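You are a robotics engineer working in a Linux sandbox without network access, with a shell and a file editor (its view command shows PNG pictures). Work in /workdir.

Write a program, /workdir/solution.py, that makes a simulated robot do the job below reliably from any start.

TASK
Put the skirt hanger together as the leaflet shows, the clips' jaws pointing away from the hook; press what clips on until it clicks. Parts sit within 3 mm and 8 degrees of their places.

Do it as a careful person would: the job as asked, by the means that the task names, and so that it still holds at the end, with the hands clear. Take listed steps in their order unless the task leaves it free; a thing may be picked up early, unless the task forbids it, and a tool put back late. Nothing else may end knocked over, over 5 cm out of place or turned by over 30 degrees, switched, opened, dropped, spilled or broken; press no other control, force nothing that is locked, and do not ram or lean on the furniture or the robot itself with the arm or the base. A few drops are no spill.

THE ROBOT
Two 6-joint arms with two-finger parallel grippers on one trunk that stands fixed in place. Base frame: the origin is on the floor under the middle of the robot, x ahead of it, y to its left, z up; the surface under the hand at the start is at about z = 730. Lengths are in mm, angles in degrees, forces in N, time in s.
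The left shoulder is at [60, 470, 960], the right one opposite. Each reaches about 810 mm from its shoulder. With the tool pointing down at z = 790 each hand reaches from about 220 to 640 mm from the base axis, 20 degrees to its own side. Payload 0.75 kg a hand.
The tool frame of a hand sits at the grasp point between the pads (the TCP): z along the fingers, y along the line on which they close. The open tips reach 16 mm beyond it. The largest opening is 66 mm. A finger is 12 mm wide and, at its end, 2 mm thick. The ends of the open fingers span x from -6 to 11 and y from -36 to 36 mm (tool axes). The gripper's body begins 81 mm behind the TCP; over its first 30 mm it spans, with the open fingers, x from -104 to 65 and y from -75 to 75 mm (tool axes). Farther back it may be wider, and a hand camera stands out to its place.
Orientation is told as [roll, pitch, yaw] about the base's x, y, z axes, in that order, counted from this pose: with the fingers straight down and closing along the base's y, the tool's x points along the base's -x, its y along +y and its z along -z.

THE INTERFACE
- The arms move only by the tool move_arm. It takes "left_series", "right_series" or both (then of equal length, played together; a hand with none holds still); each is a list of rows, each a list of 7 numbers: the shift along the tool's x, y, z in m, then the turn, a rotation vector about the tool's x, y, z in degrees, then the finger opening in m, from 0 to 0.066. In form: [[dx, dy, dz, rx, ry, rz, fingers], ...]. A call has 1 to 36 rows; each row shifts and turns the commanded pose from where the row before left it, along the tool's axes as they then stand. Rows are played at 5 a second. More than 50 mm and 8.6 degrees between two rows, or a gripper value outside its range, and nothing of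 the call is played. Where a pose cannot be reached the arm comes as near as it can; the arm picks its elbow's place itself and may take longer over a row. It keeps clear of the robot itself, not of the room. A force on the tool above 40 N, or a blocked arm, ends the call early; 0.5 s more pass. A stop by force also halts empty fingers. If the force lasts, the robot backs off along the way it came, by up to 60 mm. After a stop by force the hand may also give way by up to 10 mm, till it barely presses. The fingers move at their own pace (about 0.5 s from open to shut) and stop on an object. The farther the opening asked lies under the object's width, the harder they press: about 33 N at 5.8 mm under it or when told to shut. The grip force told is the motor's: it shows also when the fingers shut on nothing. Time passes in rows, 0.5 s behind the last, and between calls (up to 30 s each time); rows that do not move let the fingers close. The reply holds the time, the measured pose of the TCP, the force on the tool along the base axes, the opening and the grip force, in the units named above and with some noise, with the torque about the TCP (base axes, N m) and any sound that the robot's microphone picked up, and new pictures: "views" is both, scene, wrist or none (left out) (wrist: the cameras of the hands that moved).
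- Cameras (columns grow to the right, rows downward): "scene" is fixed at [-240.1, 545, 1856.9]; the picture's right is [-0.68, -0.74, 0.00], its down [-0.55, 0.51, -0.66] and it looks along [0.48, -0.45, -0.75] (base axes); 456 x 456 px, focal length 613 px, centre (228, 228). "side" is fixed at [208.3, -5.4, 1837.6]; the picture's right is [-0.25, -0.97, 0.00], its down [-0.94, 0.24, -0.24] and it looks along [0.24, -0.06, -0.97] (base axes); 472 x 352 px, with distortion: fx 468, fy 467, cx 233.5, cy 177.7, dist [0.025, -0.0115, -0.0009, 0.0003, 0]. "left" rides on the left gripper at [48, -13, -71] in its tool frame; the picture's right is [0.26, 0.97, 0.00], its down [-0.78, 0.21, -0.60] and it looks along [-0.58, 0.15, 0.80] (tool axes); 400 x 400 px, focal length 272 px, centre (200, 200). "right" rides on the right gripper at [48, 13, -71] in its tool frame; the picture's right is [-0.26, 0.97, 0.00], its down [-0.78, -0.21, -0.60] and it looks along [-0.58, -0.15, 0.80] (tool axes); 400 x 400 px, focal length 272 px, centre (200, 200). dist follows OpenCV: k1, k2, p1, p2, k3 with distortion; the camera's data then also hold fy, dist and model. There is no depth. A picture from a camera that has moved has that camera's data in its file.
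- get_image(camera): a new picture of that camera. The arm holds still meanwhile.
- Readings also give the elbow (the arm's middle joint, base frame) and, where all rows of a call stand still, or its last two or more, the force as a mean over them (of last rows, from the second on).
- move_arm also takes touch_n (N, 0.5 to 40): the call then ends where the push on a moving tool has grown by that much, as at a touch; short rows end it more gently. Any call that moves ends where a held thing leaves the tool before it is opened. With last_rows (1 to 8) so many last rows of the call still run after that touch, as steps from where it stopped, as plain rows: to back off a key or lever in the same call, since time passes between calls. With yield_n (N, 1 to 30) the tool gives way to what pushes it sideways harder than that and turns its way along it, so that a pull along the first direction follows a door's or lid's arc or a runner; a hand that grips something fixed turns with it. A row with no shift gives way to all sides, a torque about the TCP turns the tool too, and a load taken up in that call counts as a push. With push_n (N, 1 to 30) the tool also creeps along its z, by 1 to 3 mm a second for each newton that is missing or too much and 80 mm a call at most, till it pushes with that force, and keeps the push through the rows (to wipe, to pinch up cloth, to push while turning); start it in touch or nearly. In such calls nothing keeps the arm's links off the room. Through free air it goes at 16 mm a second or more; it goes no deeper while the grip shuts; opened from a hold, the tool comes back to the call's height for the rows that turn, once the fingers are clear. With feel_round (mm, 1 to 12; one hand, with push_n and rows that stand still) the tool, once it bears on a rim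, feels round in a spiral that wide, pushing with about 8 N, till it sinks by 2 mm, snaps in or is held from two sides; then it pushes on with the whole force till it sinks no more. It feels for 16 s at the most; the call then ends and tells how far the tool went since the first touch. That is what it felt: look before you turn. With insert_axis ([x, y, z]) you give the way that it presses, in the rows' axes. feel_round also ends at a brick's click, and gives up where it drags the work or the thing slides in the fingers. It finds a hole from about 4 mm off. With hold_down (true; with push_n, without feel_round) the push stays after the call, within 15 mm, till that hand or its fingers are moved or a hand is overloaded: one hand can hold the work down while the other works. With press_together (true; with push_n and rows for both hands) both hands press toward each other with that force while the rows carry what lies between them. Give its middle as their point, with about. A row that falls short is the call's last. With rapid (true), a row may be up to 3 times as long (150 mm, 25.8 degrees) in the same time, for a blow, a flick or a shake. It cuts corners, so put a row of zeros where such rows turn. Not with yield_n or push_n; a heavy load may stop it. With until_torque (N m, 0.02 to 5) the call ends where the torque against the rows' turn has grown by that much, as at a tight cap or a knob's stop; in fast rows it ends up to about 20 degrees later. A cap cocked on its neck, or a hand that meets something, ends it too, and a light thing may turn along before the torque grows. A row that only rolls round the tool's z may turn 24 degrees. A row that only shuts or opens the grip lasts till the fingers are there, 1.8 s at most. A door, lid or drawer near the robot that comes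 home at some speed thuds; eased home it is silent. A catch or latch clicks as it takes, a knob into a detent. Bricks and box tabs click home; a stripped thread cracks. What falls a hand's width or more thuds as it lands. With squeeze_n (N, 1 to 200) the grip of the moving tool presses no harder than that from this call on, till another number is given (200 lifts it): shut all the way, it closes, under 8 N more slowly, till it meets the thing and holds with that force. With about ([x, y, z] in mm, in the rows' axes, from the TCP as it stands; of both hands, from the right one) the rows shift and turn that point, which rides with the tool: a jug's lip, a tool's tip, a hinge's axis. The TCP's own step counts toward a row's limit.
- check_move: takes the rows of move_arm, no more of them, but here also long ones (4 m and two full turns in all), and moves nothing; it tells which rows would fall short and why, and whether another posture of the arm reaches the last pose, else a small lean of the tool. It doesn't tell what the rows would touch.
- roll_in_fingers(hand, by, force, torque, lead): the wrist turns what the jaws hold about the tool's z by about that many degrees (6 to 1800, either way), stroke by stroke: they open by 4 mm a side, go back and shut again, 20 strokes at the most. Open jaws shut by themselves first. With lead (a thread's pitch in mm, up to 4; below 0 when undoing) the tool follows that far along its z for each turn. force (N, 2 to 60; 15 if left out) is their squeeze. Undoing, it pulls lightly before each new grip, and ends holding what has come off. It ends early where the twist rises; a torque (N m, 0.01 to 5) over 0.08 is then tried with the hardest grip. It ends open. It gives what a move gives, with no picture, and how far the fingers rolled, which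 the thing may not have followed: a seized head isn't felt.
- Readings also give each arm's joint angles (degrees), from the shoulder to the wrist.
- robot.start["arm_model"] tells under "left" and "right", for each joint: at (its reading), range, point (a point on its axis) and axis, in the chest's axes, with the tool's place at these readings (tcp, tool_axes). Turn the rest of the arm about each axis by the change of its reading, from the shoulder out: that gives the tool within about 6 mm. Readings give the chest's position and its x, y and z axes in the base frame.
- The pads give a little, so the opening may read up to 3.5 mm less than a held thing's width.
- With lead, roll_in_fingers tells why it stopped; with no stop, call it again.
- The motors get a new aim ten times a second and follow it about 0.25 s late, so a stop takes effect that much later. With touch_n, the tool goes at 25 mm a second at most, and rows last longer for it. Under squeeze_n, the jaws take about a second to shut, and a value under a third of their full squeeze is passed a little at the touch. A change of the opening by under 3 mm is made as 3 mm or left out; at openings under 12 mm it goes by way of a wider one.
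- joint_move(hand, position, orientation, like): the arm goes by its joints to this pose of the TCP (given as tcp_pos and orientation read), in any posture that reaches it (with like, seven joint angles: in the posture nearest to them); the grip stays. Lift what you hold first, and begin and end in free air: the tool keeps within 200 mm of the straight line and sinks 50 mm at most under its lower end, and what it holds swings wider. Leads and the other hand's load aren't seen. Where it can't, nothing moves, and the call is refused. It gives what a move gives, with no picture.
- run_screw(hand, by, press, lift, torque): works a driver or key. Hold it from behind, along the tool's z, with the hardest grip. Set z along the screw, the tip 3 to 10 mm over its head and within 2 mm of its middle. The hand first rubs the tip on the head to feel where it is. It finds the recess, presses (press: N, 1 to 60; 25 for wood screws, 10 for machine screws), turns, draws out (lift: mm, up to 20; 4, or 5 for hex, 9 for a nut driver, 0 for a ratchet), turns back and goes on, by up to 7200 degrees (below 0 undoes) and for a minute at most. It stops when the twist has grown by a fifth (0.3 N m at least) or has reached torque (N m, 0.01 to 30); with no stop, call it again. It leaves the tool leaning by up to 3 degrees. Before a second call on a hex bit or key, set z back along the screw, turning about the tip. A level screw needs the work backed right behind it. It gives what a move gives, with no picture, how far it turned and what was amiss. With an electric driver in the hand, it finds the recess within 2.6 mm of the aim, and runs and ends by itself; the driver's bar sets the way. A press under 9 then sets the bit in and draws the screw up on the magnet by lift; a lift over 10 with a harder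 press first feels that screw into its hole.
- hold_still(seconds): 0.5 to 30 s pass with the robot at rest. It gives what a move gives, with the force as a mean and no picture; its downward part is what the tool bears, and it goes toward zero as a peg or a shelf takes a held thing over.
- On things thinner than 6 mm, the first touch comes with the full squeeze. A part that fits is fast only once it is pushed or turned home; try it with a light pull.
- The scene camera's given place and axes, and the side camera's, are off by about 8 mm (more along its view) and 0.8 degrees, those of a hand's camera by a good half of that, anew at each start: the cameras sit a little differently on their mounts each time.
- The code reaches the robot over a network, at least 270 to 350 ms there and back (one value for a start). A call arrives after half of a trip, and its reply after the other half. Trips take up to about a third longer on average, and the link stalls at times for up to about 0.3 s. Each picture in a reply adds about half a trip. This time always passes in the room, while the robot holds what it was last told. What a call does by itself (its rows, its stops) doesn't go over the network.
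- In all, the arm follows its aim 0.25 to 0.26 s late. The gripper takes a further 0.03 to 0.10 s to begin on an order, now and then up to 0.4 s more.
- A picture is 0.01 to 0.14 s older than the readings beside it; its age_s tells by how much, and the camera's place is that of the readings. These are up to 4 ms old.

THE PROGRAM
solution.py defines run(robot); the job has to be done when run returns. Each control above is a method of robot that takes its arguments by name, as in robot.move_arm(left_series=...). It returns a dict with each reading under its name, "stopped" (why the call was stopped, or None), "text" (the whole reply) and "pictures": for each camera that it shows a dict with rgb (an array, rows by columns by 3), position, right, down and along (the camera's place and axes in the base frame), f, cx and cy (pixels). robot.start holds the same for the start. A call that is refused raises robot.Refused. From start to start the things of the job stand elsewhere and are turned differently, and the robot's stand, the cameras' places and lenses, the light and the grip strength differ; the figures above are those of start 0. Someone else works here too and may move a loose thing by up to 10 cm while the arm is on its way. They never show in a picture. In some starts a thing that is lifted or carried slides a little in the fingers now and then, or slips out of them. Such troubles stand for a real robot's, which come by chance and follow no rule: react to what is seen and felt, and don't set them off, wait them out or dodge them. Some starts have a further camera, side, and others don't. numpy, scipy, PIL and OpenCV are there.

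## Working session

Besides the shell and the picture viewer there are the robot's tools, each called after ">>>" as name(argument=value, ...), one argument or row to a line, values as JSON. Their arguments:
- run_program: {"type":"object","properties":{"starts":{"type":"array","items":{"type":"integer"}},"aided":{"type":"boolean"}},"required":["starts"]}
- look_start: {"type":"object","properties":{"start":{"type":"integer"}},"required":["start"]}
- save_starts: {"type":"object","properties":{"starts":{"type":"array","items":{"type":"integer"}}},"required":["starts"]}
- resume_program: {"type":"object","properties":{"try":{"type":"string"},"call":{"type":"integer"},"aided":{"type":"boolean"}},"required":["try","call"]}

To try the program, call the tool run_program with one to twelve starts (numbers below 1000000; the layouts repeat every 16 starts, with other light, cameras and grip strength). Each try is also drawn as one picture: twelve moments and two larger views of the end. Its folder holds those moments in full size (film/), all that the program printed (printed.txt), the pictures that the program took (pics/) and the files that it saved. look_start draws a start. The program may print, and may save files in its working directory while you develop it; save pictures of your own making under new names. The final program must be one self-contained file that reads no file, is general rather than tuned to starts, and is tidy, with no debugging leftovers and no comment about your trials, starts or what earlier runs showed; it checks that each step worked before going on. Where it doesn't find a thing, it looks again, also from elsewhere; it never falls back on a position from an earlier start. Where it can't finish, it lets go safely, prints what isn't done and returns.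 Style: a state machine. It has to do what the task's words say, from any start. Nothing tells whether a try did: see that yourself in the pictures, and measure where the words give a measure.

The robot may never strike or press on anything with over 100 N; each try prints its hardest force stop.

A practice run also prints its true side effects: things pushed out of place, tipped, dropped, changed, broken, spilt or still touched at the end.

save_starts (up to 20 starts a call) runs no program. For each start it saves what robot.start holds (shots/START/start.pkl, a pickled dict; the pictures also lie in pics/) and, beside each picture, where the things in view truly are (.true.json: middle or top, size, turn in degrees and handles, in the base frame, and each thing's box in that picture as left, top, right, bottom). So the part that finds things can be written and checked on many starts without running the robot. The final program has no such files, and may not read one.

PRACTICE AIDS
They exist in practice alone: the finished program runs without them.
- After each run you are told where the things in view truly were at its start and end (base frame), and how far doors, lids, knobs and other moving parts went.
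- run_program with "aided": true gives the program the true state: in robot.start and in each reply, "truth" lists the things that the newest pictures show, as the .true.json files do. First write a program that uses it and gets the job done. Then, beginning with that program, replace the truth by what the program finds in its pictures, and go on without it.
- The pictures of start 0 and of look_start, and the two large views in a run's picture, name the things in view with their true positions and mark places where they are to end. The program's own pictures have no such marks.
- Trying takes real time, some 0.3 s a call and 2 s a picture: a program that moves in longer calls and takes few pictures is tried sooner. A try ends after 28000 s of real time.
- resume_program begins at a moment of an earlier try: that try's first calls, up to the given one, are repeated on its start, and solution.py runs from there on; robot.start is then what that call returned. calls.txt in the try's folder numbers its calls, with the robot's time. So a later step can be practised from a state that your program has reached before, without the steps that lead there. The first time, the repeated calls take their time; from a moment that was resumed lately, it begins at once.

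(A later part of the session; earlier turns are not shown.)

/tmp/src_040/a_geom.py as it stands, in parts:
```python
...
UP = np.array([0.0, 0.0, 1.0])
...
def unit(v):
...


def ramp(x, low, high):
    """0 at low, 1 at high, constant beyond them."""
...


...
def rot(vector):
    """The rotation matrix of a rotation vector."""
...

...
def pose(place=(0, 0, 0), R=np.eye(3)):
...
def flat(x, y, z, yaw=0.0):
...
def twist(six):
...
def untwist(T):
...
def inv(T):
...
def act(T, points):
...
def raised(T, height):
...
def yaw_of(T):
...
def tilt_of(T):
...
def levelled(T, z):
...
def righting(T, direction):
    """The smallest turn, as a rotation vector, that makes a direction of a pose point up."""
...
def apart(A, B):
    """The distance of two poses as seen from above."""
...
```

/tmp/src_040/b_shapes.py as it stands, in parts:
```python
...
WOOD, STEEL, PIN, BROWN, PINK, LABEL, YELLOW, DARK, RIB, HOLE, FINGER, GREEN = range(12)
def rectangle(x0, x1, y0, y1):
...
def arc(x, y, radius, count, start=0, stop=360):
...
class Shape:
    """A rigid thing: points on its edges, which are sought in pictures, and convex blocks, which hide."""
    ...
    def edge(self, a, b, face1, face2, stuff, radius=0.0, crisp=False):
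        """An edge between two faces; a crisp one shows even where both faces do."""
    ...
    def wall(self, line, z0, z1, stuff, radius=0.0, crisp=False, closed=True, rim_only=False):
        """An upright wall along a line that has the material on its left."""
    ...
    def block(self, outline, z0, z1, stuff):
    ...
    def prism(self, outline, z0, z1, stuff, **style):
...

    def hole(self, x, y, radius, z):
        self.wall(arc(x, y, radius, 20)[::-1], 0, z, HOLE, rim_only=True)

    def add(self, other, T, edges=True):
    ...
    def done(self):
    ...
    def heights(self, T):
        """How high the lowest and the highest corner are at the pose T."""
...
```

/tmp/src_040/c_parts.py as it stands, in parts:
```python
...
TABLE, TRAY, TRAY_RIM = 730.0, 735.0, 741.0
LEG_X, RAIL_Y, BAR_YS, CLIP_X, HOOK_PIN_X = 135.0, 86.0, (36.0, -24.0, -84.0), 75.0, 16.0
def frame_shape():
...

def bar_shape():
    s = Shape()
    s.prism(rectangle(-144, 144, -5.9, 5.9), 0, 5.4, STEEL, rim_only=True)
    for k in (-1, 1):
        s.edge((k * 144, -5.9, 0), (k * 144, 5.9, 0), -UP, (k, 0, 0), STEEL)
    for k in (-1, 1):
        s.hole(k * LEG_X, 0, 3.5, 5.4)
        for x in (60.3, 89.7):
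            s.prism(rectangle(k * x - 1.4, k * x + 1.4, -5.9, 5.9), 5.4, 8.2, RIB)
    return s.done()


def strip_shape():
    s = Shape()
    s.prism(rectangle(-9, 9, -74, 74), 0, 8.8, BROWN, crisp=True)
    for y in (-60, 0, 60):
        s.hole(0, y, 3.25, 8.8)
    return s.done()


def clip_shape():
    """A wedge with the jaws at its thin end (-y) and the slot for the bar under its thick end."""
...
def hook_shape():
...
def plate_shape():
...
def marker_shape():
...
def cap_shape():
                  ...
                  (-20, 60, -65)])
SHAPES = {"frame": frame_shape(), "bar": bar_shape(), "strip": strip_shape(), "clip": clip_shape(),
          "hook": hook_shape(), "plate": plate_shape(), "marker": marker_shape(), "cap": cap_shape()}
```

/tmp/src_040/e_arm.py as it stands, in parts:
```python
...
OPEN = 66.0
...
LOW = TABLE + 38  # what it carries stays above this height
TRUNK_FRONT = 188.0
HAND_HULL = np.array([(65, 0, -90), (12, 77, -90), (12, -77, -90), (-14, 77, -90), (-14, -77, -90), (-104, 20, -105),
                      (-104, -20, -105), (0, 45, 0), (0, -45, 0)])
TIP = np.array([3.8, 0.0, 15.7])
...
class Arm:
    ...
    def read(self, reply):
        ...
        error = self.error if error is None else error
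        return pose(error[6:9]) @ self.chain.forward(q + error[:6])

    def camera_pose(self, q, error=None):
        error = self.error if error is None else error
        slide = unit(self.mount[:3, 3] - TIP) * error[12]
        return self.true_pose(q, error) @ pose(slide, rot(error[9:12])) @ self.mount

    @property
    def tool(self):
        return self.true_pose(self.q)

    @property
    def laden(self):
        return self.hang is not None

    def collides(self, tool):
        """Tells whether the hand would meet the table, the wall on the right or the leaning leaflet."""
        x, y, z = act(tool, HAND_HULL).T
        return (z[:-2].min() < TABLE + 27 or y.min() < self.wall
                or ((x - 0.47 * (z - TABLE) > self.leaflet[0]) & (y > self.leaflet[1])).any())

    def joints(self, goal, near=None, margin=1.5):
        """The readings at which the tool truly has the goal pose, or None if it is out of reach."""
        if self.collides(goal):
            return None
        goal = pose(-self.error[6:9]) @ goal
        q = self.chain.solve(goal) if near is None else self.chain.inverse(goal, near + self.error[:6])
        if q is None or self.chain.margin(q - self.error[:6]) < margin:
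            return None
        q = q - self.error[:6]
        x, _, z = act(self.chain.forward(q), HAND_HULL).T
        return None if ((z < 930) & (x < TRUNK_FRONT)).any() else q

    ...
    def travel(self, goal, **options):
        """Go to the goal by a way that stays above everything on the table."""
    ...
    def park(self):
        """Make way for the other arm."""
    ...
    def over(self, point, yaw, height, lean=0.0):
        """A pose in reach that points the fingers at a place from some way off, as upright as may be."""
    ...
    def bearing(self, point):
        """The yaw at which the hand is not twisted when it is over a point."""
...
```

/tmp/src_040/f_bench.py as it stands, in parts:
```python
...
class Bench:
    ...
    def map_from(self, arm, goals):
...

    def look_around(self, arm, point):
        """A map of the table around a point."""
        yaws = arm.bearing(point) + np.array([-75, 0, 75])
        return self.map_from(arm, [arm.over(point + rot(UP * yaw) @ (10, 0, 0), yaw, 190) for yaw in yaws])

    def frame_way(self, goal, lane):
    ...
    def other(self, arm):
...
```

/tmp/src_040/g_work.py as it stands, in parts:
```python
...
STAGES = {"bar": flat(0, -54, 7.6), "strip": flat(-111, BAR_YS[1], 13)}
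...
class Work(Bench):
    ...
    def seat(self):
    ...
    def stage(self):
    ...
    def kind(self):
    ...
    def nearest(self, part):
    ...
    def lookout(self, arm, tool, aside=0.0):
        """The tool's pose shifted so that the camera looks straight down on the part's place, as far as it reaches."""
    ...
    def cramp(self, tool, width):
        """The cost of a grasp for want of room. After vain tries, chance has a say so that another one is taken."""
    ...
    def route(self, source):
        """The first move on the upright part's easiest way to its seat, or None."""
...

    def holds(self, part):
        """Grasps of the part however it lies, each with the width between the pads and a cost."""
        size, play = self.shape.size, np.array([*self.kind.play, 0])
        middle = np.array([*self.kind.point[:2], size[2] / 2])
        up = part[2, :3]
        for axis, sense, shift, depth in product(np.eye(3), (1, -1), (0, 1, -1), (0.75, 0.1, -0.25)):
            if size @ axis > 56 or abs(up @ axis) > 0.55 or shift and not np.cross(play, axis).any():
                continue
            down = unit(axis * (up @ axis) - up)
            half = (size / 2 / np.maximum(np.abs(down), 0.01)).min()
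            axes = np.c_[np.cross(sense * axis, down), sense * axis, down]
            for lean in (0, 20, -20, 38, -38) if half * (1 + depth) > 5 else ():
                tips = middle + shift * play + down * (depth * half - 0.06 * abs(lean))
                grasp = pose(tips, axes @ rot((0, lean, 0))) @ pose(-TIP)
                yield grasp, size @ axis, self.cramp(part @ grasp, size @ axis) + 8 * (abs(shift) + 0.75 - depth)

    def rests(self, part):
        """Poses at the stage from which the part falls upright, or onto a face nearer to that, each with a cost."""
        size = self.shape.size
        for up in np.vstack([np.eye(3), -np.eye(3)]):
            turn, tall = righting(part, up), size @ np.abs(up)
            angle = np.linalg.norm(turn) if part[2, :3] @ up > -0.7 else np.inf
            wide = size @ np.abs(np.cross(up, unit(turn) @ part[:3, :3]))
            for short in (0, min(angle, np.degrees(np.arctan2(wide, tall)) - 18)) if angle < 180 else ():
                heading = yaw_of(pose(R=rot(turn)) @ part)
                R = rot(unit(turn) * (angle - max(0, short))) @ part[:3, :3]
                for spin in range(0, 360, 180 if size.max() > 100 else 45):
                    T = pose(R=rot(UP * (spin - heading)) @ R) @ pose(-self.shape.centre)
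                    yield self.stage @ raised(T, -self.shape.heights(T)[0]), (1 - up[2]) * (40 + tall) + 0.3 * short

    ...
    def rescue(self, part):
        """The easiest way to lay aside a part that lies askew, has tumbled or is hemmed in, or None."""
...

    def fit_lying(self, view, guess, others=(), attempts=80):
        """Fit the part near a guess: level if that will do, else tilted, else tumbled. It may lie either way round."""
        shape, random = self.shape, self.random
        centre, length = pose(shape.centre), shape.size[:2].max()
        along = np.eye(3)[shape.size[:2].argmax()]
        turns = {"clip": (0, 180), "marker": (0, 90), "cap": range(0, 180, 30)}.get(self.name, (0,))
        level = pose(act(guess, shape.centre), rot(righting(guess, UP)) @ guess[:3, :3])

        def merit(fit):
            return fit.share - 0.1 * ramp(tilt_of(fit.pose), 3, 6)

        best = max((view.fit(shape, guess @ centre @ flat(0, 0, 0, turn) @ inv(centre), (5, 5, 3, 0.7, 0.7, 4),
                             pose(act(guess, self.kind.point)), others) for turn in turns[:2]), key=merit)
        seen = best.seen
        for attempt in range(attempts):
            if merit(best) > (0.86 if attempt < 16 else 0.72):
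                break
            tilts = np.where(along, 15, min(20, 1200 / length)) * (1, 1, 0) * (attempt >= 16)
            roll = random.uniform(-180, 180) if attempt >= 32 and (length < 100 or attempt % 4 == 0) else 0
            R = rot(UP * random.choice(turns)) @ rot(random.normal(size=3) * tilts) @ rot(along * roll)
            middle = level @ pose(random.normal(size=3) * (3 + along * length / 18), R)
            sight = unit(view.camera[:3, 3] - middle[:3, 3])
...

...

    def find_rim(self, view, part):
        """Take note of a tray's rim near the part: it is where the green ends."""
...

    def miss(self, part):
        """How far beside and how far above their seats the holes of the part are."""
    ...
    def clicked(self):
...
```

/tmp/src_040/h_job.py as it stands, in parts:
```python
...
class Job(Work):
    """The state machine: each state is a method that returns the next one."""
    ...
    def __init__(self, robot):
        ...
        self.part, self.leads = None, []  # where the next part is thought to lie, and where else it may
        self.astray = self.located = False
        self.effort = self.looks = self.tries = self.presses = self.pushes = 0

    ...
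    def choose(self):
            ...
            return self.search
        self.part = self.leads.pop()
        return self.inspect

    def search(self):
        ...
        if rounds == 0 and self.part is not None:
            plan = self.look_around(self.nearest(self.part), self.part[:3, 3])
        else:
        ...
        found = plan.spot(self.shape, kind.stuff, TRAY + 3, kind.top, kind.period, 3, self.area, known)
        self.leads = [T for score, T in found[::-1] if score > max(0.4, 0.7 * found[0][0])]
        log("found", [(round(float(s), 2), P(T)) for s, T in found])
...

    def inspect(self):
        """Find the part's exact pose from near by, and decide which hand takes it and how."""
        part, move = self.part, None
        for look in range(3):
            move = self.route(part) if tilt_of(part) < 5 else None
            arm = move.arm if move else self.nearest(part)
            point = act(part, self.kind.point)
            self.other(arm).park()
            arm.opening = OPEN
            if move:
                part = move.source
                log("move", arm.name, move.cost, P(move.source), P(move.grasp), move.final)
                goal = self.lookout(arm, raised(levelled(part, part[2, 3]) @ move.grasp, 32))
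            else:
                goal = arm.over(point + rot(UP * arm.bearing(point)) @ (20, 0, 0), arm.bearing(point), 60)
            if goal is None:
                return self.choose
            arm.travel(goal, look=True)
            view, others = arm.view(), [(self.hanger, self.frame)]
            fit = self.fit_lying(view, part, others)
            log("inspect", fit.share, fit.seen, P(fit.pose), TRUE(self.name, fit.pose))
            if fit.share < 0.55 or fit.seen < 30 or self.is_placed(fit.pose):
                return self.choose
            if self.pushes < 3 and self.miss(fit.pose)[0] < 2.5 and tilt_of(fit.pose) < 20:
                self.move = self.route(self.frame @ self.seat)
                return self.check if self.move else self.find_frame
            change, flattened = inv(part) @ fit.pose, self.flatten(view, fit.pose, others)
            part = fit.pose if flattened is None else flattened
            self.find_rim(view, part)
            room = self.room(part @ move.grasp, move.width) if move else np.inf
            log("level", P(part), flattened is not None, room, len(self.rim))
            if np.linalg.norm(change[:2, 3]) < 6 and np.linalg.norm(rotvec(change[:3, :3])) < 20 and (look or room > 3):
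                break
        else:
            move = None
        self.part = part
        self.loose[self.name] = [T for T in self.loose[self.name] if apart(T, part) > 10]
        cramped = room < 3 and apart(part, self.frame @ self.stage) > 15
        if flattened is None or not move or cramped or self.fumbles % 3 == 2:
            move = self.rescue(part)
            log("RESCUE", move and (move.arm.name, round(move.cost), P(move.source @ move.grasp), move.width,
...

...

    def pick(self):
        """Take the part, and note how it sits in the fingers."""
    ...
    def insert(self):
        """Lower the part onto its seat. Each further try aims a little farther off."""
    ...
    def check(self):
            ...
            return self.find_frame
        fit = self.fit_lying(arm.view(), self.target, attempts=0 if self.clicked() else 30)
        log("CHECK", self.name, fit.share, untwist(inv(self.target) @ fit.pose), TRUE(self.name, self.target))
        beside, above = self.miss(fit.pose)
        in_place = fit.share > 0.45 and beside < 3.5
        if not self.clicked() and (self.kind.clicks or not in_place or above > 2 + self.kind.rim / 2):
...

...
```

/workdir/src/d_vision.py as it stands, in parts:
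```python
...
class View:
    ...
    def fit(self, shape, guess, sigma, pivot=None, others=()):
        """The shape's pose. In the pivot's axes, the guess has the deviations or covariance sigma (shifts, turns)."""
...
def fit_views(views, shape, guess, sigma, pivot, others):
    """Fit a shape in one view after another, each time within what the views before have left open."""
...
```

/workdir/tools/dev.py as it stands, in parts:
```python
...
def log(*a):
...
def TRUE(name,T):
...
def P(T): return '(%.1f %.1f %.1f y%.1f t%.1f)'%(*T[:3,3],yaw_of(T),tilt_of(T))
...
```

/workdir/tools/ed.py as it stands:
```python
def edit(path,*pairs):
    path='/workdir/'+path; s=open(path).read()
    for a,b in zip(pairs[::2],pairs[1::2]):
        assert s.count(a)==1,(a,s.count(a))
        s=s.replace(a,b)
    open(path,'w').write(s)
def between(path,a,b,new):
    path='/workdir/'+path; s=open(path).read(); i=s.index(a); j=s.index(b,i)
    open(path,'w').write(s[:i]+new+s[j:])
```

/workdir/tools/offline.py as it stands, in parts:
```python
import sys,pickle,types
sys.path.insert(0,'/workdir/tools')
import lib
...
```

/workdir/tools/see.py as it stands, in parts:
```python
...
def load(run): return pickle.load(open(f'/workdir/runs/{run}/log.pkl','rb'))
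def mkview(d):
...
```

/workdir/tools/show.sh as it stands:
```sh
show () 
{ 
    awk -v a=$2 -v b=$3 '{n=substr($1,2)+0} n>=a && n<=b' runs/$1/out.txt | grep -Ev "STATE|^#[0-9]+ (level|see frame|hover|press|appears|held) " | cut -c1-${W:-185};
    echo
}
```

```bash
cd /workdir && rm -f /tmp/{a,b,c,c139,dr,fit,fit2,fit3,h,k,m139,mount,pl,t,t1,t2,t3,t4,x}.py; cat > /tmp/p1.py <<'EOF'
import sys; sys.path.insert(0,'/workdir/tools')
from ed import *
edit('src/b_shapes.py',
'''    def hole(self, x, y, radius, z):
        self.wall(arc(x, y, radius, 20)[::-1], 0, z, HOLE, rim_only=True)
''',
'''    def underside(self, outline, stuff):
        """An outline that is sought only where the shape shows from below."""
        for a, b in zip(outline, np.roll(outline, -1, 0)):
            self.edge((*a, 0), (*b, 0), -UP, 0.05 * unit(np.cross((*(b - a), 0), UP)) - UP, stuff, crisp=True)

    def hole(self, x, y, radius, z):
        self.wall(arc(x, y, radius, 20)[::-1], 0, z, HOLE, rim_only=True)
        self.underside(arc(x, y, radius, 20)[::-1], HOLE)
''')
edit('src/c_parts.py',
'''    s.prism(rectangle(-144, 144, -5.9, 5.9), 0, 5.4, STEEL, rim_only=True)
    for k in (-1, 1):
        s.edge((k * 144, -5.9, 0), (k * 144, 5.9, 0), -UP, (k, 0, 0), STEEL)
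    for k in (-1, 1):
''',
'''    s.prism(rectangle(-144, 144, -5.9, 5.9), 0, 5.4, STEEL, rim_only=True)
    s.underside(rectangle(-144, 144, -5.9, 5.9), STEEL)
    for k in (-1, 1):
        s.edge((k * 144, -5.9, 0), (k * 144, 5.9, 0), -UP, (k, 0, 0), STEEL)
''')
EOF
python3 /tmp/p1.py; tools/build.sh; cat > /tmp/c.py <<'EOF'
import sys,glob; sys.path.insert(0,'/workdir/tools')
from offline import *
S=SHAPES['bar']; c=pose((0,0,2.7)); flip=c@twist((0,0,0,180,0,0))@inv(c)
for run in ['039_start201','039_start200','039_start202','040_start147','040_start150','040_start151','040_start152','040_start158']:
    calls,D,V,F=load(run); L=open(f'/workdir/runs/{run}/out.txt').read().split('\n')
    ns=[int(l.split()[0][1:]) for l in L if len(l.split())>1 and l.split()[1]=='inspect']
    o=[]
    for n in ns:
        fs=[f for f in F if V[f['view']]['n']==n and f['shape']=='bar']
        if not fs: continue
        f=max(fs,key=lambda f:f['share']); v=mkview(V[f['view']]); oth=[(SHAPES[a],b) for a,b in f['others']]
        a=v.fit(S,f['pose'],(1,1,1,.5,.5,.5),f['pose'],oth); b=v.fit(S,f['pose']@flip,(1,1,1,.5,.5,.5),f['pose'],oth)
        o.append('#%d %.2f/%d %.2f/%d [%.0f]'%(n,a.share,a.seen,b.share,b.seen,a.seen*(a.share-.5)-b.seen*(b.share-.5)))
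    print(run,' | '.join(o))
EOF
python3 /tmp/c.py
```

```text
039_start201 #66 0.88/251 0.90/314 [-32] | #80 0.93/313 0.91/378 [-19] | #98 0.78/317 0.95/375 [-79] | #99 0.80/308 0.93/370 [-68] | #118 0.89/251 0.90/314 [-29] | #132 0.92/306 0.93/358 [-26] | #161 0.91/249 0.88/312 [-18]
039_start200 #64 0.93/220 0.94/269 [-24] | #79 0.92/320 0.87/385 [-7] | #100 0.92/302 0.90/371 [-23] | #101 0.94/319 0.90/397 [-17] | #127 0.92/219 0.94/266 [-25] | #141 0.90/308 0.91/363 [-26] | #164 0.92/219 0.95/268 [-27] | #182 0.89/316 0.88/390 [-25]
039_start202 #65 0.89/250 0.95/225 [-4] | #79 0.85/313 0.83/388 [-18] | #118 0.90/244 0.94/219 [1] | #133 0.86/313 0.84/388 [-18] | #150 0.89/322 0.87/397 [-20] | #151 0.88/315 0.85/391 [-20] | #165 0.85/282 0.82/347 [-10] | #166 0.87/312 0.85/386 [-19] | #197 0.90/252 0.93/316 [-35] | #212 0.87/311 0.85/385 [-21]
040_start147 #61 0.90/234 0.72/294 [30] | #75 0.85/311 0.82/371 [-10] | #95 0.93/259 0.76/325 [28] | #108 0.86/309 0.78/362 [9] | #129 0.93/256 0.76/321 [26] | #143 0.85/313 0.77/379 [7]
040_start150 #54 0.94/219 0.94/266 [-19] | #67 0.93/334 0.91/394 [-20] | #99 0.94/219 0.94/267 [-20] | #112 0.92/328 0.91/387 [-21] | #131 0.94/221 0.94/268 [-20] | #145 0.95/333 0.93/380 [-14] | #158 0.94/326 0.93/398 [-27]
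040_start151 #85 0.91/250 0.93/313 [-30] | #102 0.91/325 0.88/398 [-19] | #143 0.90/224 0.88/278 [-15] | #157 0.91/328 0.88/402 [-17] | #182 0.91/223 0.88/277 [-12] | #196 0.92/322 0.90/385 [-16]
040_start152 #66 0.92/217 0.92/264 [-21] | #80 0.93/325 0.92/383 [-22] | #102 0.95/225 0.93/266 [-13] | #117 0.93/320 0.92/370 [-17] | #130 0.94/318 0.93/383 [-27] | #131 0.93/327 0.92/376 [-16] | #148 0.94/219 0.92/265 [-14] | #162 0.95/326 0.94/387 [-23]
040_start158 #61 0.93/210 0.91/261 [-17] | #77 0.90/299 0.87/361 [-15] | #100 0.93/214 0.91/267 [-18] | #115 0.89/313 0.85/376 [-12] | #132 0.94/210 0.92/262 [-17] | #150 0.89/312 0.86/374 [-15]
```

```bash
cd /workdir && cat > /tmp/p1.py <<'EOF'
import sys; sys.path.insert(0,'/workdir/tools')
from ed import *
between('src/c_parts.py','def bar_shape():','def strip_shape','''def ribs_shape():
    """What tells a bar's top from its underside."""
    s = Shape()
    s.block(rectangle(-144, 144, -5.9, 5.9), 0, 5.4, STEEL)
    for x in (-89.7, -60.3, 60.3, 89.7):
        s.prism(rectangle(x - 1.4, x + 1.4, -5.9, 5.9), 5.4, 8.2, RIB)
    return s.done()


def bar_shape():
    s = ribs_shape()
    s.wall(rectangle(-144, 144, -5.9, 5.9), 0, 5.4, STEEL, rim_only=True)
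    s.underside(rectangle(-144, 144, -5.9, 5.9), STEEL)
    for k in (-1, 1):
        s.edge((k * 144, -5.9, 0), (k * 144, 5.9, 0), -UP, (k, 0, 0), STEEL)
        s.hole(k * LEG_X, 0, 3.5, 5.4)
    return s.done()


''')
edit('src/c_parts.py','''SHAPES = {"frame": frame_shape(), "bar": bar_shape(), "strip": strip_shape(), "clip": clip_shape(),
          "hook": hook_shape(), "plate": plate_shape(), "marker": marker_shape(), "cap": cap_shape()}''',
'''SHAPES = {"frame": frame_shape(), "bar": bar_shape(), "ribs": ribs_shape(), "strip": strip_shape(),
          "clip": clip_shape(), "hook": hook_shape(), "plate": plate_shape(), "marker": marker_shape(),
          "cap": cap_shape()}''')
EOF
python3 /tmp/p1.py; tools/build.sh; sed -i 's/a=v.fit(S,/R=SHAPES["ribs"]; a=v.fit(R,/; s/b=v.fit(S,/b=v.fit(R,/; s/(1,1,1,.5,.5,.5)/(.7,.5,.5,.5,.1,.1)/g' /tmp/c.py; python3 /tmp/c.py
```

```text
039_start201 #66 0.64/39 0.00/7 [9] | #80 1.00/50 0.00/8 [29] | #98 0.00/59 0.00/8 [-26] | #99 0.00/50 0.00/8 [-21] | #118 0.66/39 0.00/7 [10] | #132 1.00/49 0.00/8 [29] | #161 0.81/39 0.02/7 [16]
039_start200 #64 0.81/52 0.00/8 [21] | #79 1.00/53 0.00/8 [31] | #100 1.00/52 0.00/8 [31] | #101 1.00/52 0.00/8 [31] | #127 0.79/53 0.00/8 [20] | #141 0.99/50 0.00/8 [29] | #164 0.85/52 0.04/8 [22] | #182 0.93/53 0.00/8 [28]
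039_start202 #65 0.55/39 0.00/0 [2] | #79 1.00/51 0.00/8 [30] | #118 0.68/38 0.00/0 [7] | #133 1.00/51 0.00/8 [30] | #150 1.00/61 0.00/8 [35] | #151 1.00/51 0.00/8 [30] | #165 1.00/48 0.00/7 [28] | #166 1.00/51 0.00/8 [30] | #197 0.73/38 0.00/7 [13] | #212 0.99/51 0.00/8 [29]
040_start147 #61 0.97/37 0.00/7 [22] | #75 1.00/51 0.00/8 [30] | #95 0.94/39 0.00/7 [21] | #108 0.99/50 0.00/8 [29] | #129 0.95/39 0.00/7 [22] | #143 1.00/51 0.00/8 [30]
040_start150 #54 0.89/53 0.04/8 [25] | #67 1.00/61 0.00/8 [35] | #99 0.89/53 0.00/8 [25] | #112 1.00/57 0.00/8 [33] | #131 0.88/53 0.00/8 [24] | #145 0.99/60 0.00/8 [34] | #158 0.99/57 0.00/8 [33]
040_start151 #85 0.77/39 0.00/7 [15] | #102 1.00/58 0.00/8 [33] | #143 0.78/37 0.02/7 [14] | #157 1.00/58 0.00/8 [33] | #182 0.90/37 0.06/7 [18] | #196 0.99/58 0.00/8 [33]
040_start152 #66 0.87/54 0.00/8 [25] | #80 1.00/58 0.00/8 [33] | #102 0.93/58 0.04/8 [29] | #117 1.00/56 0.00/8 [32] | #130 1.00/60 0.00/8 [34] | #131 1.00/58 0.00/8 [33] | #148 0.89/54 0.04/8 [25] | #162 1.00/57 0.00/8 [33]
040_start158 #61 1.00/34 0.10/6 [20] | #77 1.00/50 0.00/8 [29] | #100 0.99/35 0.06/6 [20] | #115 1.00/50 0.00/8 [29] | #132 1.00/34 0.05/6 [20] | #150 1.00/50 0.00/8 [29]
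```

```bash
cd /workdir && cat > /tmp/sh.py <<'EOF'
import glob,re,collections,numpy as np
S=collections.defaultdict(list)
for r in glob.glob('/workdir/runs/03[45678]*')+glob.glob('/workdir/runs/04*'):
    L=open(r+'/out.txt').read().split('\n')
    for l,m in zip(L,L[1:]):
        t=l.split()
        if len(t)>3 and t[1]=='CHECK': S[t[2],'MARK' in m].append(float(t[3]))
for k,v in sorted(S.items()): print(k,len(v),np.sort(v)[:8],np.median(v))
EOF
python3 /tmp/sh.py
```

```text
('bar', True) 72 [0.82 0.82 0.83 0.83 0.84 0.84 0.84 0.85] 0.9
('cap', True) 42 [0.9  0.95 0.95 0.97 0.98 0.98 0.99 0.99] 1.0
('clip', True) 132 [0.7  0.7  0.72 0.73 0.73 0.73 0.73 0.73] 0.82
('hook', True) 22 [0.66 0.66 0.69 0.7  0.71 0.73 0.73 0.73] 0.75
('marker', True) 22 [0.67 0.76 0.77 0.82 0.82 0.83 0.84 0.84] 0.865
('plate', False) 1 [0.84] 0.84
('plate', True) 22 [0.68 0.72 0.75 0.75 0.75 0.76 0.76 0.78] 0.81
('strip', True) 45 [0.77 0.79 0.79 0.8  0.81 0.81 0.82 0.82] 0.85
```

```bash
cd /workdir && cat > /tmp/p1.py <<'EOF'
import sys; sys.path.insert(0,'/workdir/tools')
from ed import *
# margins to the trunk etc.
edit('src/e_arm.py',
'TRUNK_FRONT = 188.0','TRUNK_FRONT = 184.0',
'''    def collides(self, tool):
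        """Tells whether the hand would meet the table, the wall on the right or the leaning leaflet."""
        x, y, z = act(tool, HAND_HULL).T
        return (z[:-2].min() < TABLE + 27 or y.min() < self.wall
                or ((x - 0.47 * (z - TABLE) > self.leaflet[0]) & (y > self.leaflet[1])).any())
''',
'''    def collides(self, tool, margin):
        """Tells whether the hand would meet the table, the wall on the right or the leaning leaflet."""
        x, y, z = act(tool, HAND_HULL).T
        return (z[:-2].min() < TABLE + 21 + margin or y.min() < self.wall + margin
                or ((x - 0.47 * (z - TABLE) > self.leaflet[0] - margin) & (y > self.leaflet[1])).any())
''',
'if self.collides(goal):','if self.collides(goal, 2 * margin):',
'(x < TRUNK_FRONT)','(x < TRUNK_FRONT + 2 * margin)')
edit('src/f_bench.py',
'''    def look_around(self, arm, point):
        """A map of the table around a point."""
        yaws = arm.bearing(point) + np.array([-75, 0, 75])
        return self.map_from(arm, [arm.over(point + rot(UP * yaw) @ (10, 0, 0), yaw, 190) for yaw in yaws])
''',
'''    def look_around(self, arm, point, height, lean):
        """A map of the table around a point, made from three sides if they are in reach."""
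        def side(turns):
            yaws = arm.bearing(point) + np.array(turns)
            goals = (arm.over(point + rot(UP * yaw) @ (15, 0, 0), yaw, height + more, lean)
                     for more, yaw in product((0, 60), yaws))
            return next((T for T in goals if T is not None), None)

        return self.map_from(arm, [side((-85, -130, -50)), side((0, 25, -25, 170)), side((85, 130, 50))])
''')
edit('src/h_job.py','''            plan = self.look_around(self.nearest(self.part), self.part[:3, 3])''',
'''            plan = self.look_around(self.nearest(self.part), self.part[:3, 3], 190, 0)''',
'''max(0.4, 0.7 * found[0][0])''','''max(0.4 if self.looks < 5 else 0.25, 0.7 * found[0][0])''',
'''        fit = self.fit_lying(arm.view(), self.target, attempts=0 if self.clicked() else 30)''',
'''        fit = self.fit_lying([arm.view()], self.target, 0 if self.clicked() else 30)''',
'in_place = fit.share > 0.45 and','in_place = fit.share > 0.55 and',
'''        self.astray = self.located = False
''','''        self.astray = self.located = self.studied = False
''',
'''        self.part = self.leads.pop()
''','''        self.part, self.studied = self.leads.pop(), False
''')
between('src/h_job.py','    def inspect(self):','    def pick(self):','''    def inspect(self):
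        """Find the exact pose of a part that lies flat, and decide which hand takes it and how."""
        others = [(self.hanger, self.frame)]
        for look in range(3):
            move = self.route(self.part) if tilt_of(self.part) < 5 else None
            if not move:
                break
            arm, guess = move.arm, move.source
            log("move", arm.name, move.cost, P(move.source), P(move.grasp), move.final)
            self.other(arm).park()
            arm.opening = OPEN
            arm.travel(self.lookout(arm, raised(levelled(guess, guess[2, 3]) @ move.grasp, 32)), look=True)
            view = arm.view()
            fit = self.fit_lying([view], guess, 16, others)
            log("inspect", fit.share, fit.seen, P(fit.pose), TRUE(self.name, fit.pose))
            if fit.share < (0.55 if self.studied else 0.68) or fit.seen < 30 or not self.lies_flat(fit.pose):
                break
            self.note(view, self.flatten(view, fit.pose, others))
            room, change = self.room(self.part @ move.grasp, move.width), untwist(inv(guess) @ fit.pose)
            log("level", P(self.part), room, len(self.rim))
            if self.is_seated():
                return self.recheck
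            if np.linalg.norm(change[:2]) < 6 and np.linalg.norm(change[3:]) < 20 and (look or room > 3):
                self.move = move
                cramped = room < 3 and apart(self.part, self.frame @ self.stage) > 15
                return self.approach if cramped or self.fumbles % 3 == 2 else self.pick
        return self.study

    def study(self):
        """Find the part's pose, however it lies, by looking at it from several sides."""
        arm, again, self.studied = self.nearest(self.part), self.studied, True
        arm.opening = OPEN
        views = self.look_around(arm, act(self.part, self.kind.point), 75, 18).views
        if not views:
            return self.choose
        fit = self.fit_lying(views, self.part, 120, [(self.hanger, self.frame)])
        log("study", len(views), fit.share, fit.seen, P(fit.pose), TRUE(self.name, fit.pose))
        if fit.share < 0.55 or fit.seen < 30:
            return self.choose
        moved = apart(fit.pose, self.part)
        self.note(views[-1], fit.pose)
        if self.is_seated():
            return self.recheck
        if again or not self.lies_flat(fit.pose) and moved < 25:
            return self.approach
        return self.inspect

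    def is_seated(self):
        """Tells whether the part lies on its seat, and pushing it home has not been tried in vain."""
        return self.pushes < 3 and self.miss(self.part)[0] < 2.5 and tilt_of(self.part) < 20

    def recheck(self):
        self.move = self.route(self.frame @ self.seat)
        return self.check if self.move else self.find_frame

    def approach(self):
        """Get ready to lay aside a part that cannot go straight to its seat."""
        move = self.rescue(self.part)
        log("RESCUE", move and (move.arm.name, round(move.cost), P(move.source @ move.grasp), move.width,
                                P(move.target), P(move.target @ move.grasp)))
        if not move:
            return self.choose
        self.move, self.part = move, move.source
        self.other(move.arm).park()
        move.arm.opening = OPEN
        move.arm.travel(raised(move.source @ move.grasp, 35))
        return self.pick

''')
between('src/g_work.py','    def fit_lying(self','    def find_rim','''    def fit_lying(self, views, guess, attempts, others=()):
        """Fit the part near a guess: level if that will do, else tilted, else tumbled. It may lie either way round."""
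        shape, random = self.shape, self.random
        centre, length = pose(shape.centre), shape.size[:2].max()
        along = np.eye(3)[shape.size[:2].argmax()]
        turns = {"clip": (0, 180), "marker": (0, 90), "cap": range(0, 180, 30)}.get(self.name, (0,))
        level = pose(act(guess, shape.centre), rot(righting(guess, UP)) @ guess[:3, :3])

        def merit(fit):
            return fit.share - 0.1 * ramp(tilt_of(fit.pose), 3, 6) - self.is_placed(fit.pose)

        best = max((fit_views(views, shape, guess @ centre @ flat(0, 0, 0, turn) @ inv(centre), (5, 5, 3, 0.7, 0.7, 4),
                              pose(act(guess, self.kind.point)), others) for turn in turns[:2]), key=merit)
        seen = best.seen
        for attempt in range(attempts):
            if merit(best) > (0.86 if attempt < 16 else 0.72):
                break
            views = views[1:] + views[:1]
            tilts = np.where(along, 15, min(20, 1200 / length)) * (1, 1, 0) * (attempt >= 16)
            roll = random.uniform(-180, 180) if attempt >= 32 and (length < 100 or attempt % 2) else 0
            R = rot(UP * random.choice(turns)) @ rot(random.normal(size=3) * tilts) @ rot(along * roll)
            middle = level @ pose(random.normal(size=3) * (3 + along * length / 18), R)
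            sight = unit(views[0].camera[:3, 3] - middle[:3, 3]) if len(views) == 1 else UP
            rise = TABLE + random.uniform(0, 13) - shape.heights(middle @ inv(centre))[0]
            middle = pose(sight * rise / sight[2]) @ middle
            fit = fit_views(views, shape, middle @ inv(centre), (6, 6, 5, *(0.7 + tilts / 2 + 5 * UP)), middle, others)
            low = shape.heights(fit.pose)[0] - TABLE
            if merit(fit) > merit(best) + 0.03 and fit.seen > 0.6 * seen and -6 < low < 28:
                best = fit
        share = 0.0 if self.is_placed(best.pose) else best.share
        return best._replace(pose=self.right_way_up(views, best.pose, guess, others), share=share)

    def right_way_up(self, views, part, guess, others):
        """Of the poses that give the same outline, the one that a bar's ribs tell, or else the nearest to the guess."""
        if self.name == "cap":
            return part @ flat(0, 0, 0, -yaw_of(inv(guess) @ part))
        if self.name not in ("bar", "strip", "plate"):
            return part

        def likelihood(T):
            fits = [view.fit(SHAPES["ribs"], T, (1.5, 0.7, 0.7, 0.5, 0.1, 0.1), T, others)
                    for view in views if self.name == "bar"]
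            return sum(fit.seen * (fit.share - 0.25) for fit in fits) + T[:3, 2] @ guess[:3, 2]

        return max(part, part @ pose(UP * self.kind.top, rot(180 * self.long_axis)), key=likelihood)

    def is_placed(self, part):
        """Tells whether a part of this kind that has been put on is where this one seems to be."""
        centre, size = self.shape.centre, self.shape.size
        return any(name == self.name and (np.abs(act(inv(T) @ part, centre) - centre) < size / 2 + 1).all()
                   for name, T in self.placed)

    def lies_flat(self, part):
        return tilt_of(part) < min(5, 630 / self.shape.size.max())

    def flatten(self, view, part, others):
        """The exact pose of a part that lies flat."""
        floor = min(TABLE, TRAY, self.kind.lying, self.frame[2, 3] + self.stage[2, 3], key=lambda z: abs(z - part[2, 3]))
        return view.fit(self.shape, levelled(part, 0.35 * floor + 0.65 * part[2, 3]), (2, 2, 0.1, 0.1, 0.1, 1),
                        pose(act(view.camera, (0, 0, 90))), others).pose

    def note(self, view, part):
        """Take note of where the part has been seen."""
        self.part = part
        self.loose[self.name] = [T for T in self.loose[self.name] if apart(T, part) > 10]
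        self.find_rim(view, part)

''')
edit('src/g_work.py',
'''        along = np.eye(3)[shape.size[:2].argmax()]
        turns''','''        along, turns''',
''' = {"clip": (0, 180), "marker": (0, 90), "cap": range(0, 180, 30)}''',''' = self.long_axis, {"clip": (0, 180), "marker": (0, 90), "cap": range(0, 180, 30)}''',
'''    @property
    def arm(self):''','''    @property
    def long_axis(self):
        return np.eye(3)[self.shape.size[:2].argmax()]

    @property
    def arm(self):''')
between('src/g_work.py','    def holds(self, part):','    def rests','''    def holds(self, part):
        """Grasps of the part however it lies, each with the width between the pads and a cost.

        A long part that lies upside down is also taken over its edges, so that the hand can roll it far enough.
        """
        size, play = np.array([*self.shape.size[:2], self.kind.top]), np.array([*self.kind.play, 0])
        middle, up = np.array([*self.kind.point[:2], size[2] / 2]), part[2, :3]
        slants = (40, -40) if self.name in STAGES and up[2] < -0.7 else ()
        ways = [*np.eye(3), *(rot(self.long_axis * slant) @ np.cross(UP, self.long_axis) for slant in slants)]
        for axis, sense, shift, depth in product(ways, (1, -1), (0, 1, -1), (0.75, 0.1, -0.25)):
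            width = size @ np.abs(axis)
            if width > 56 or abs(up @ axis) > 0.55 + 0.15 * bool(slants) or shift and not np.cross(play, axis).any():
                continue
            down = unit(axis * (up @ axis) - up)
            half = (size / 2 / np.maximum(np.abs(down), 0.01)).min()
            axes = np.c_[np.cross(sense * axis, down), sense * axis, down]
            for lean in (0, 20, -20, 38, -38) if half * (1 + depth) > 4.5 else ():
                tips = middle + shift * play + down * (depth * half - 0.06 * abs(lean))
                grasp = pose(tips, axes @ rot((0, lean, 0))) @ pose(-TIP)
                if act(part, tips)[2] - abs(up @ axis) * (width / 2 + 4) > TABLE - 2.5:
                    yield grasp, width, self.cramp(part @ grasp, width) + 8 * (abs(shift) + 0.75 - depth)

''')
EOF
python3 /tmp/p1.py; tools/build.sh; grep -n "def rests" -A16 src/g_work.py
```

```text
187:    def rests(self, part):
188-        """Poses at the stage from which the part falls upright, or onto a face nearer to that, each with a cost."""
189-        size = self.shape.size
190-        for up in np.vstack([np.eye(3), -np.eye(3)]):
191-            turn, tall = righting(part, up), size @ np.abs(up)
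192-            angle = np.linalg.norm(turn) if part[2, :3] @ up > -0.7 else np.inf
193-            wide = size @ np.abs(np.cross(up, unit(turn) @ part[:3, :3]))
194-            for short in (0, min(angle, np.degrees(np.arctan2(wide, tall)) - 18)) if angle < 180 else ():
195-                heading = yaw_of(pose(R=rot(turn)) @ part)
196-                R = rot(unit(turn) * (angle - max(0, short))) @ part[:3, :3]
197-                for spin in range(0, 360, 180 if size.max() > 100 else 45):
198-                    T = pose(R=rot(UP * (spin - heading)) @ R) @ pose(-self.shape.centre)
199-                    yield self.stage @ raised(T, -self.shape.heights(T)[0]), (1 - up[2]) * (40 + tall) + 0.3 * short
200-
201-    def asides(self, arm, source, grasp, width, cost, rests):
202-        """The moves that bring the part with a grasp to one of the rests."""
203-        tilts = [(target, price, 180 - tilt_of(target @ grasp)) for target, price in rests]
```

```bash
cd /workdir && cat > /tmp/p1.py <<'EOF'
import sys; sys.path.insert(0,'/workdir/tools')
from ed import *
edit('src/g_work.py',
'''        size, play = np.array([*self.shape.size[:2], self.kind.top]), np.array([*self.kind.play, 0])''',
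'''        size, play = self.box, np.array([*self.kind.play, 0])''',
'''        size = self.shape.size
        for up in''','''        size = self.box
        for up in''',
'(1 - up[2]) * (40 + tall)','(1 - up[2]) * (70 + tall)',
'''    @property
    def long_axis(self):''','''    @property
    def box(self):
        return np.array([*self.shape.size[:2], self.kind.top])

    @property
    def long_axis(self):''')
EOF
python3 /tmp/p1.py; cat > exp/flip.py <<'EOF'


# ---- practice harness: make the program turn a part upside down
_rwu=Job.right_way_up; FAKE={2:'on',3:'on'}; STOP_AT=5
def right_way_up(self,views,part,guess,others):
    F=pose(UP*self.kind.top,rot(180*self.long_axis))
    if FAKE.get(self.done)=='on': FAKE[self.done]='fake'; log('FAKE on'); return _rwu(self,views,part,guess,others)@F
    if FAKE.get(self.done)=='fake':
        T=_rwu(self,views,part,guess@F,others)@F
        if tilt_of(T)>20: return T
        FAKE[self.done]=None; log('FAKE off')
    return _rwu(self,views,part,guess,others)
Job.right_way_up=right_way_up
_choose=Job.choose
def choose(self):
    return None if self.done>=STOP_AT else _choose(self)
Job.choose=choose
EOF
grep -n "MARK 2\b" runs/040_start147/out.txt runs/040_start158/out.txt; tools/build.sh runs/040_start147/mark_2.pkl exp/flip.py
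```

```text
runs/040_start147/out.txt:121:#127 MARK 2 t= 384.2 cpu 22
runs/040_start158/out.txt:121:#130 MARK 2 t= 375.1 cpu 18
```

>>> resume_program(
  try="040_start147",
  call=127,
  aided=true,
)

```text
start 147: the program ran to its end; ended at 1208 s after 262 calls; force stops 0; side effects: none; picture: runs/041_start147/film.png
truly, at the start (base frame, mm): hanger frame middle [399.0, -101.0, 741.0], turned -87.0 degrees; clip bar middle [450.0, 180.0, 748.0], turned 0.0 degrees; clip bar middle [450.0, 223.0, 748.0], turned 0.0 degrees; clip bar middle [450.0, 266.0, 748.0], turned 0.0 degrees; side strip middle [450.0, 310.0, 747.0], turned -90.0 degrees; side strip middle [450.0, 356.0, 747.0], turned -90.0 degrees; skirt clip middle [335.0, -321.0, 745.0], turned -86.0 degrees; skirt clip middle [335.0, -394.0, 745.0], turned -95.0 degrees; skirt clip middle [335.0, -470.0, 745.0], turned -88.0 degrees; skirt clip middle [413.0, -321.0, 745.0], turned -86.0 degrees; skirt clip middle [413.0, -394.0, 745.0], turned -95.0 degrees; skirt clip middle [413.0, -470.0, 745.0], turned -88.0 degrees; hanger hook middle [534.0, -340.0, 746.0], turned -90.0 degrees; head plate middle [472.0, -455.0, 739.0], turned -90.0 degrees; size marker middle [523.0, -455.0, 743.0], turned -90.0 degrees; corner cap middle [575.0, -425.0, 742.0], turned 0.0 degrees
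truly, at the end (base frame, mm): hanger frame middle [374.0, -94.0, 741.0], turned -89.0 degrees; clip bar middle [410.0, -93.0, 743.0], turned -89.0 degrees; clip bar middle [349.0, -95.0, 743.0], turned -89.0 degrees; clip bar middle [290.0, -96.0, 743.0], turned 91.0 degrees; side strip middle [351.0, -230.0, 749.0], turned -89.0 degrees; side strip middle [348.0, 40.0, 749.0], turned -89.0 degrees; skirt clip middle [335.0, -321.0, 745.0], turned -86.0 degrees; skirt clip middle [335.0, -394.0, 745.0], turned -95.0 degrees; skirt clip middle [335.0, -470.0, 745.0], turned -88.0 degrees; skirt clip middle [413.0, -321.0, 745.0], turned -86.0 degrees; skirt clip middle [413.0, -394.0, 745.0], turned -95.0 degrees; skirt clip middle [413.0, -470.0, 745.0], turned -88.0 degrees; hanger hook middle [534.0, -340.0, 746.0], turned -90.0 degrees; head plate middle [472.0, -455.0, 739.0], turned -90.0 degrees; size marker middle [523.0, -455.0, 743.0], turned -90.0 degrees; corner cap middle [575.0, -425.0, 742.0], turned 0.0 degrees
```

```bash
cd /workdir && . tools/show.sh; W=165 show 041_start147 0 300 | grep -Ev "^#[0-9]* (probe|down|move) "
```

```text
#2 FAKE on
#2 inspect 0.92 255.91 (454.1 261.5 750.1 y105.1 t179.1) true(450 266 743 y0 t0)
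#6 study 3 0.99 230.52 (453.7 260.7 749.3 y-100.6 t179.1) true(450 266 743 y0 t0)
#6 RESCUE ('left', 122, '(474.9 252.0 756.8 y0.1 t139.4)', np.float64(12.510377521111252), '(0.0 -57.9 16.2 y-179.7 t109.2)', '(-21.4 -62.0 26.7 y177.4 t149.2)')
#17 SETBACK pick:1778 descend:877
#22 found [(0.89, '(452.0 260.0 738.0 y0.0 t0.0)'), (0.26, '(384.0 -112.0 738.0 y88.9 t0.0)'), (0.24, '(260.0 94.0 738.0 y49.4 t0.0)')]
#23 inspect 0.92 251.39 (454.1 261.5 750.5 y-68.7 t179.2) true(450 266 743 y0 t0)
#27 study 3 0.99 214.97 (453.9 261.1 749.2 y-91.1 t179.0) true(450 266 743 y0 t0)
#27 RESCUE ('left', 130, '(475.2 252.4 756.7 y0.2 t139.3)', np.float64(12.510377521111252), '(0.0 -57.9 16.2 y-179.7 t108.7)', '(-21.4 -62.1 26.6 y177.6 t148.7)')
#38 at [ 0.67 -0.6  -2.88  0.    0.52 -0.07] [ 5.7 -6.4 -3.2] 27.51
#39 grip 5.0 [ 2.5 -2.3  2. ]
#39 WIDTH 5.0
#46 found [(0.82, '(458.0 262.0 738.0 y2.5 t0.0)'), (0.23, '(238.0 160.0 738.0 y103.7 t0.0)'), (0.22, '(296.0 270.0 738.0 y175.3 t0.0)')]
#47 inspect 0.94 221.74 (456.7 262.2 750.3 y81.6 t179.6) true(453 268 743 y2 t0)
#50 study 3 0.99 211.64 (456.2 262.7 749.1 y-82.6 t178.9) true(453 268 743 y2 t0)
#50 RESCUE ('left', 138, '(440.5 254.6 755.2 y-127.1 t135.4)', np.float64(12.510377521111252), '(0.0 -57.9 16.2 y-179.7 t109.2)', '(15.9 -61.4 25.5 y-67.2 t143.5)')
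#59 SETBACK pick:1778 descend:877
#67 found [(0.3, '(392.0 -254.0 738.0 y0.0 t0.0)'), (0.24, '(230.0 -84.0 738.0 y74.1 t0.0)'), (0.22, '(616.0 48.0 738.0 y9.9 t0.0)')]
#72 found [(0.24, '(232.0 -356.0 738.0 y74.1 t0.0)'), (0.21, '(582.0 -232.0 738.0 y12.3 t0.0)'), (0.17, '(432.0 -156.0 738.0 y71.6 t0.0)')]
#76 found [(0.85, '(456.0 262.0 738.0 y2.5 t0.0)'), (0.25, '(438.0 -110.0 738.0 y91.4 t0.0)'), (0.23, '(272.0 98.0 738.0 y51.9 t0.0)')]
#77 inspect 0.88 252.91 (457.7 264.1 750.0 y151.3 t179.2) true(453 269 743 y2 t0)
#81 study 3 0.98 211.77 (456.7 263.4 749.2 y-79.9 t179.0) true(453 269 743 y2 t0)
#81 RESCUE ('left', 127, '(478.2 255.5 756.7 y2.2 t139.2)', np.float64(12.510377521111252), '(0.0 -57.9 16.1 y-179.7 t108.5)', '(-21.4 -62.2 26.5 y177.6 t148.5)')
#92 at [-0.56  1.95 -4.91 -0.22  0.31  0.06] [-2.  -0.6  4.3] 27.51
#93 grip 6.1 [ 0.9 -3.4  9.1]
#93 WIDTH 6.1
#100 found [(0.83, '(460.0 266.0 738.0 y2.5 t0.0)'), (0.24, '(240.0 156.0 738.0 y103.7 t0.0)'), (0.19, '(290.0 274.0 738.0 y172.8 t0.0)')]
#101 inspect 0.91 259.2 (458.5 265.7 750.6 y109.2 t179.1) true(454 271 743 y2 t0)
#105 study 3 0.99 210.23 (457.9 265.2 749.2 y-105.5 t179.0) true(454 271 743 y2 t0)
#105 RESCUE ('left', 131, '(435.2 255.0 757.2 y53.5 t135.6)', np.float64(12.510377521111252), '(0.0 -57.8 16.4 y-179.7 t110.2)', '(23.0 -62.6 28.0 y110.9 t144.2)')
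#115 SETBACK pick:1778 descend:877
#123 found [(0.29, '(390.0 -254.0 738.0 y0.0 t0.0)'), (0.24, '(232.0 -74.0 738.0 y74.1 t0.0)'), (0.22, '(608.0 -24.0 738.0 y14.8 t0.0)')]
#124 FAKE off
#124 inspect 0.23 315.49 (390.0 -249.7 743.4 y177.4 t180.0) true(410 -95 738 y-90 t0)
#127 study 3 0.54 248.54 (425.2 -253.7 751.6 y0.7 t122.7) true(410 -95 738 y-90 t0)
#132 found [(0.24, '(576.0 -232.0 738.0 y12.3 t0.0)'), (0.24, '(230.0 -356.0 738.0 y74.1 t0.0)'), (0.16, '(592.0 -464.0 738.0 y113.6 t0.0)')]
#135 found [(0.28, '(430.0 -90.0 738.0 y91.4 t0.0)'), (0.26, '(608.0 -414.0 738.0 y91.4 t0.0)'), (0.23, '(548.0 -10.0 738.0 y49.4 t0.0)')]
#136 inspect 0.43 244.36 (441.0 -45.7 748.1 y-55.7 t179.9) true(410 -95 738 y-90 t0)
#139 study 3 0.81 191.86 (422.0 -80.1 763.5 y89.5 t128.8) true(410 -95 738 y-90 t0)
#139 RESCUE None
#140 inspect 0.33 264.26 (614.2 -393.2 743.5 y168.2 t180.0) true(410 -95 738 y-90 t0)
#143 study 3 0.4 230.46 (614.7 -414.0 740.3 y74.5 t179.8) true(410 -95 738 y-90 t0)
#149 found [(0.83, '(460.0 266.0 738.0 y2.5 t0.0)'), (0.24, '(240.0 156.0 738.0 y103.7 t0.0)'), (0.19, '(298.0 274.0 738.0 y175.3 t0.0)')]
#150 inspect 0.89 257.15 (459.5 267.0 744.5 y2.1 t0.8) true(455 271 743 y2 t0)
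#150 RESCUE ('left', 22, '(467.2 267.3 759.6 y2.2 t160.0)', np.float64(11.8), '(-0.0 -54.0 8.0 y180.0 t0.2)', '(-8.9 -54.0 23.3 y-179.9 t160.0)')
#156 at [ 0.49  0.19 -1.04 -0.12 -0.07  0.06] [-6.5  2.6  2. ] 26.8
#157 grip 10.9 [-6.5  3.   2.7]
#162 laid [-0.7  -0.45  0.06 -0.14  0.07 -0.1 ]
#166 inspect 0.86 312.71 (320.6 -98.7 737.4 y89.9 t0.3) true(320 -95 738 y90 t0)
#169 at [ 0.32 -0.34 -0.71 -0.21 -0.01 -0.03] [-0.4  1.3  1.8] 26.8
#170 grip 10.9 [1.1 1.3 5.7]
#179 IN bar 0
#182 CHECK bar 0.86 [ 0.29 -0.6  -0.02  0.08 -0.38 -0.02] true(290 -96 738 y90 t0)
#182 MARK 3 t= 1020.0 cpu 74
#184 FAKE on
#184 inspect 0.93 247.07 (456.0 308.1 752.5 y-109.2 t175.5) true(451 314 743 y-90 t0)
#187 FAKE off
#187 study 3 0.83 297.97 (455.8 308.0 744.4 y89.9 t0.4) true(451 314 743 y-90 t0)
#188 inspect 0.86 235.87 (455.7 308.3 743.9 y-90.1 t2.8) true(451 314 743 y-90 t0)
#191 at [-0.3  -0.68 -0.33  0.09 -0.05 -0.17] [-5.2  1.8  1.8] 33.0
#192 grip 16.8 [-2.2  0.8  2.8]
#197 laid [-0.78  0.58 -0.23  0.04  0.14  0.11]
#201 inspect 0.9 240.43 (350.5 12.1 743.8 y-89.6 t0.8) true(349 17 744 y-89 t0)
#204 at [-0.7  -0.04  0.26  0.12  0.09  0.02] [-4.8 -7.2  2.4] 31.16
#205 grip 16.8 [-3.3 -6.3  1.9]
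#216      t=1109.2 move_arm   {'heard': 'snap'}
#217 IN strip 0
#220 CHECK strip 0.82 [-0.35  0.01  2.74 -0.79  0.35  0.  ] true(351 -230 744 y-90 t0)
#220 MARK 4 t= 1116.7 cpu 80
#222 inspect 0.92 247.33 (456.4 354.6 743.5 y-90.1 t4.8) true(451 360 743 y-90 t0)
#225 study 3 0.88 306.67 (455.7 353.9 744.8 y89.9 t0.5) true(451 360 743 y-90 t0)
#226 inspect 0.8 235.63 (456.4 354.1 743.8 y-90.1 t2.6) true(451 360 743 y-90 t0)
#229 at [-0.01  0.14  0.67  0.02  0.2  -0.22] [-0.2  1.3  2.8] 33.0
#230 grip 16.8 [ 3.2 -0.5  5.9]
#258      t=1201.7 move_arm   {'heard': 'snap'}
#259 IN strip 2
#262 CHECK strip 0.85 [ 0.02  0.18  1.84 -0.23 -0.68  0.13] true(348 40 744 y-89 t0)
#262 MARK 5 t= 1208.0 cpu 83
#262 END 5 t= 1208.0 cpu 83
```

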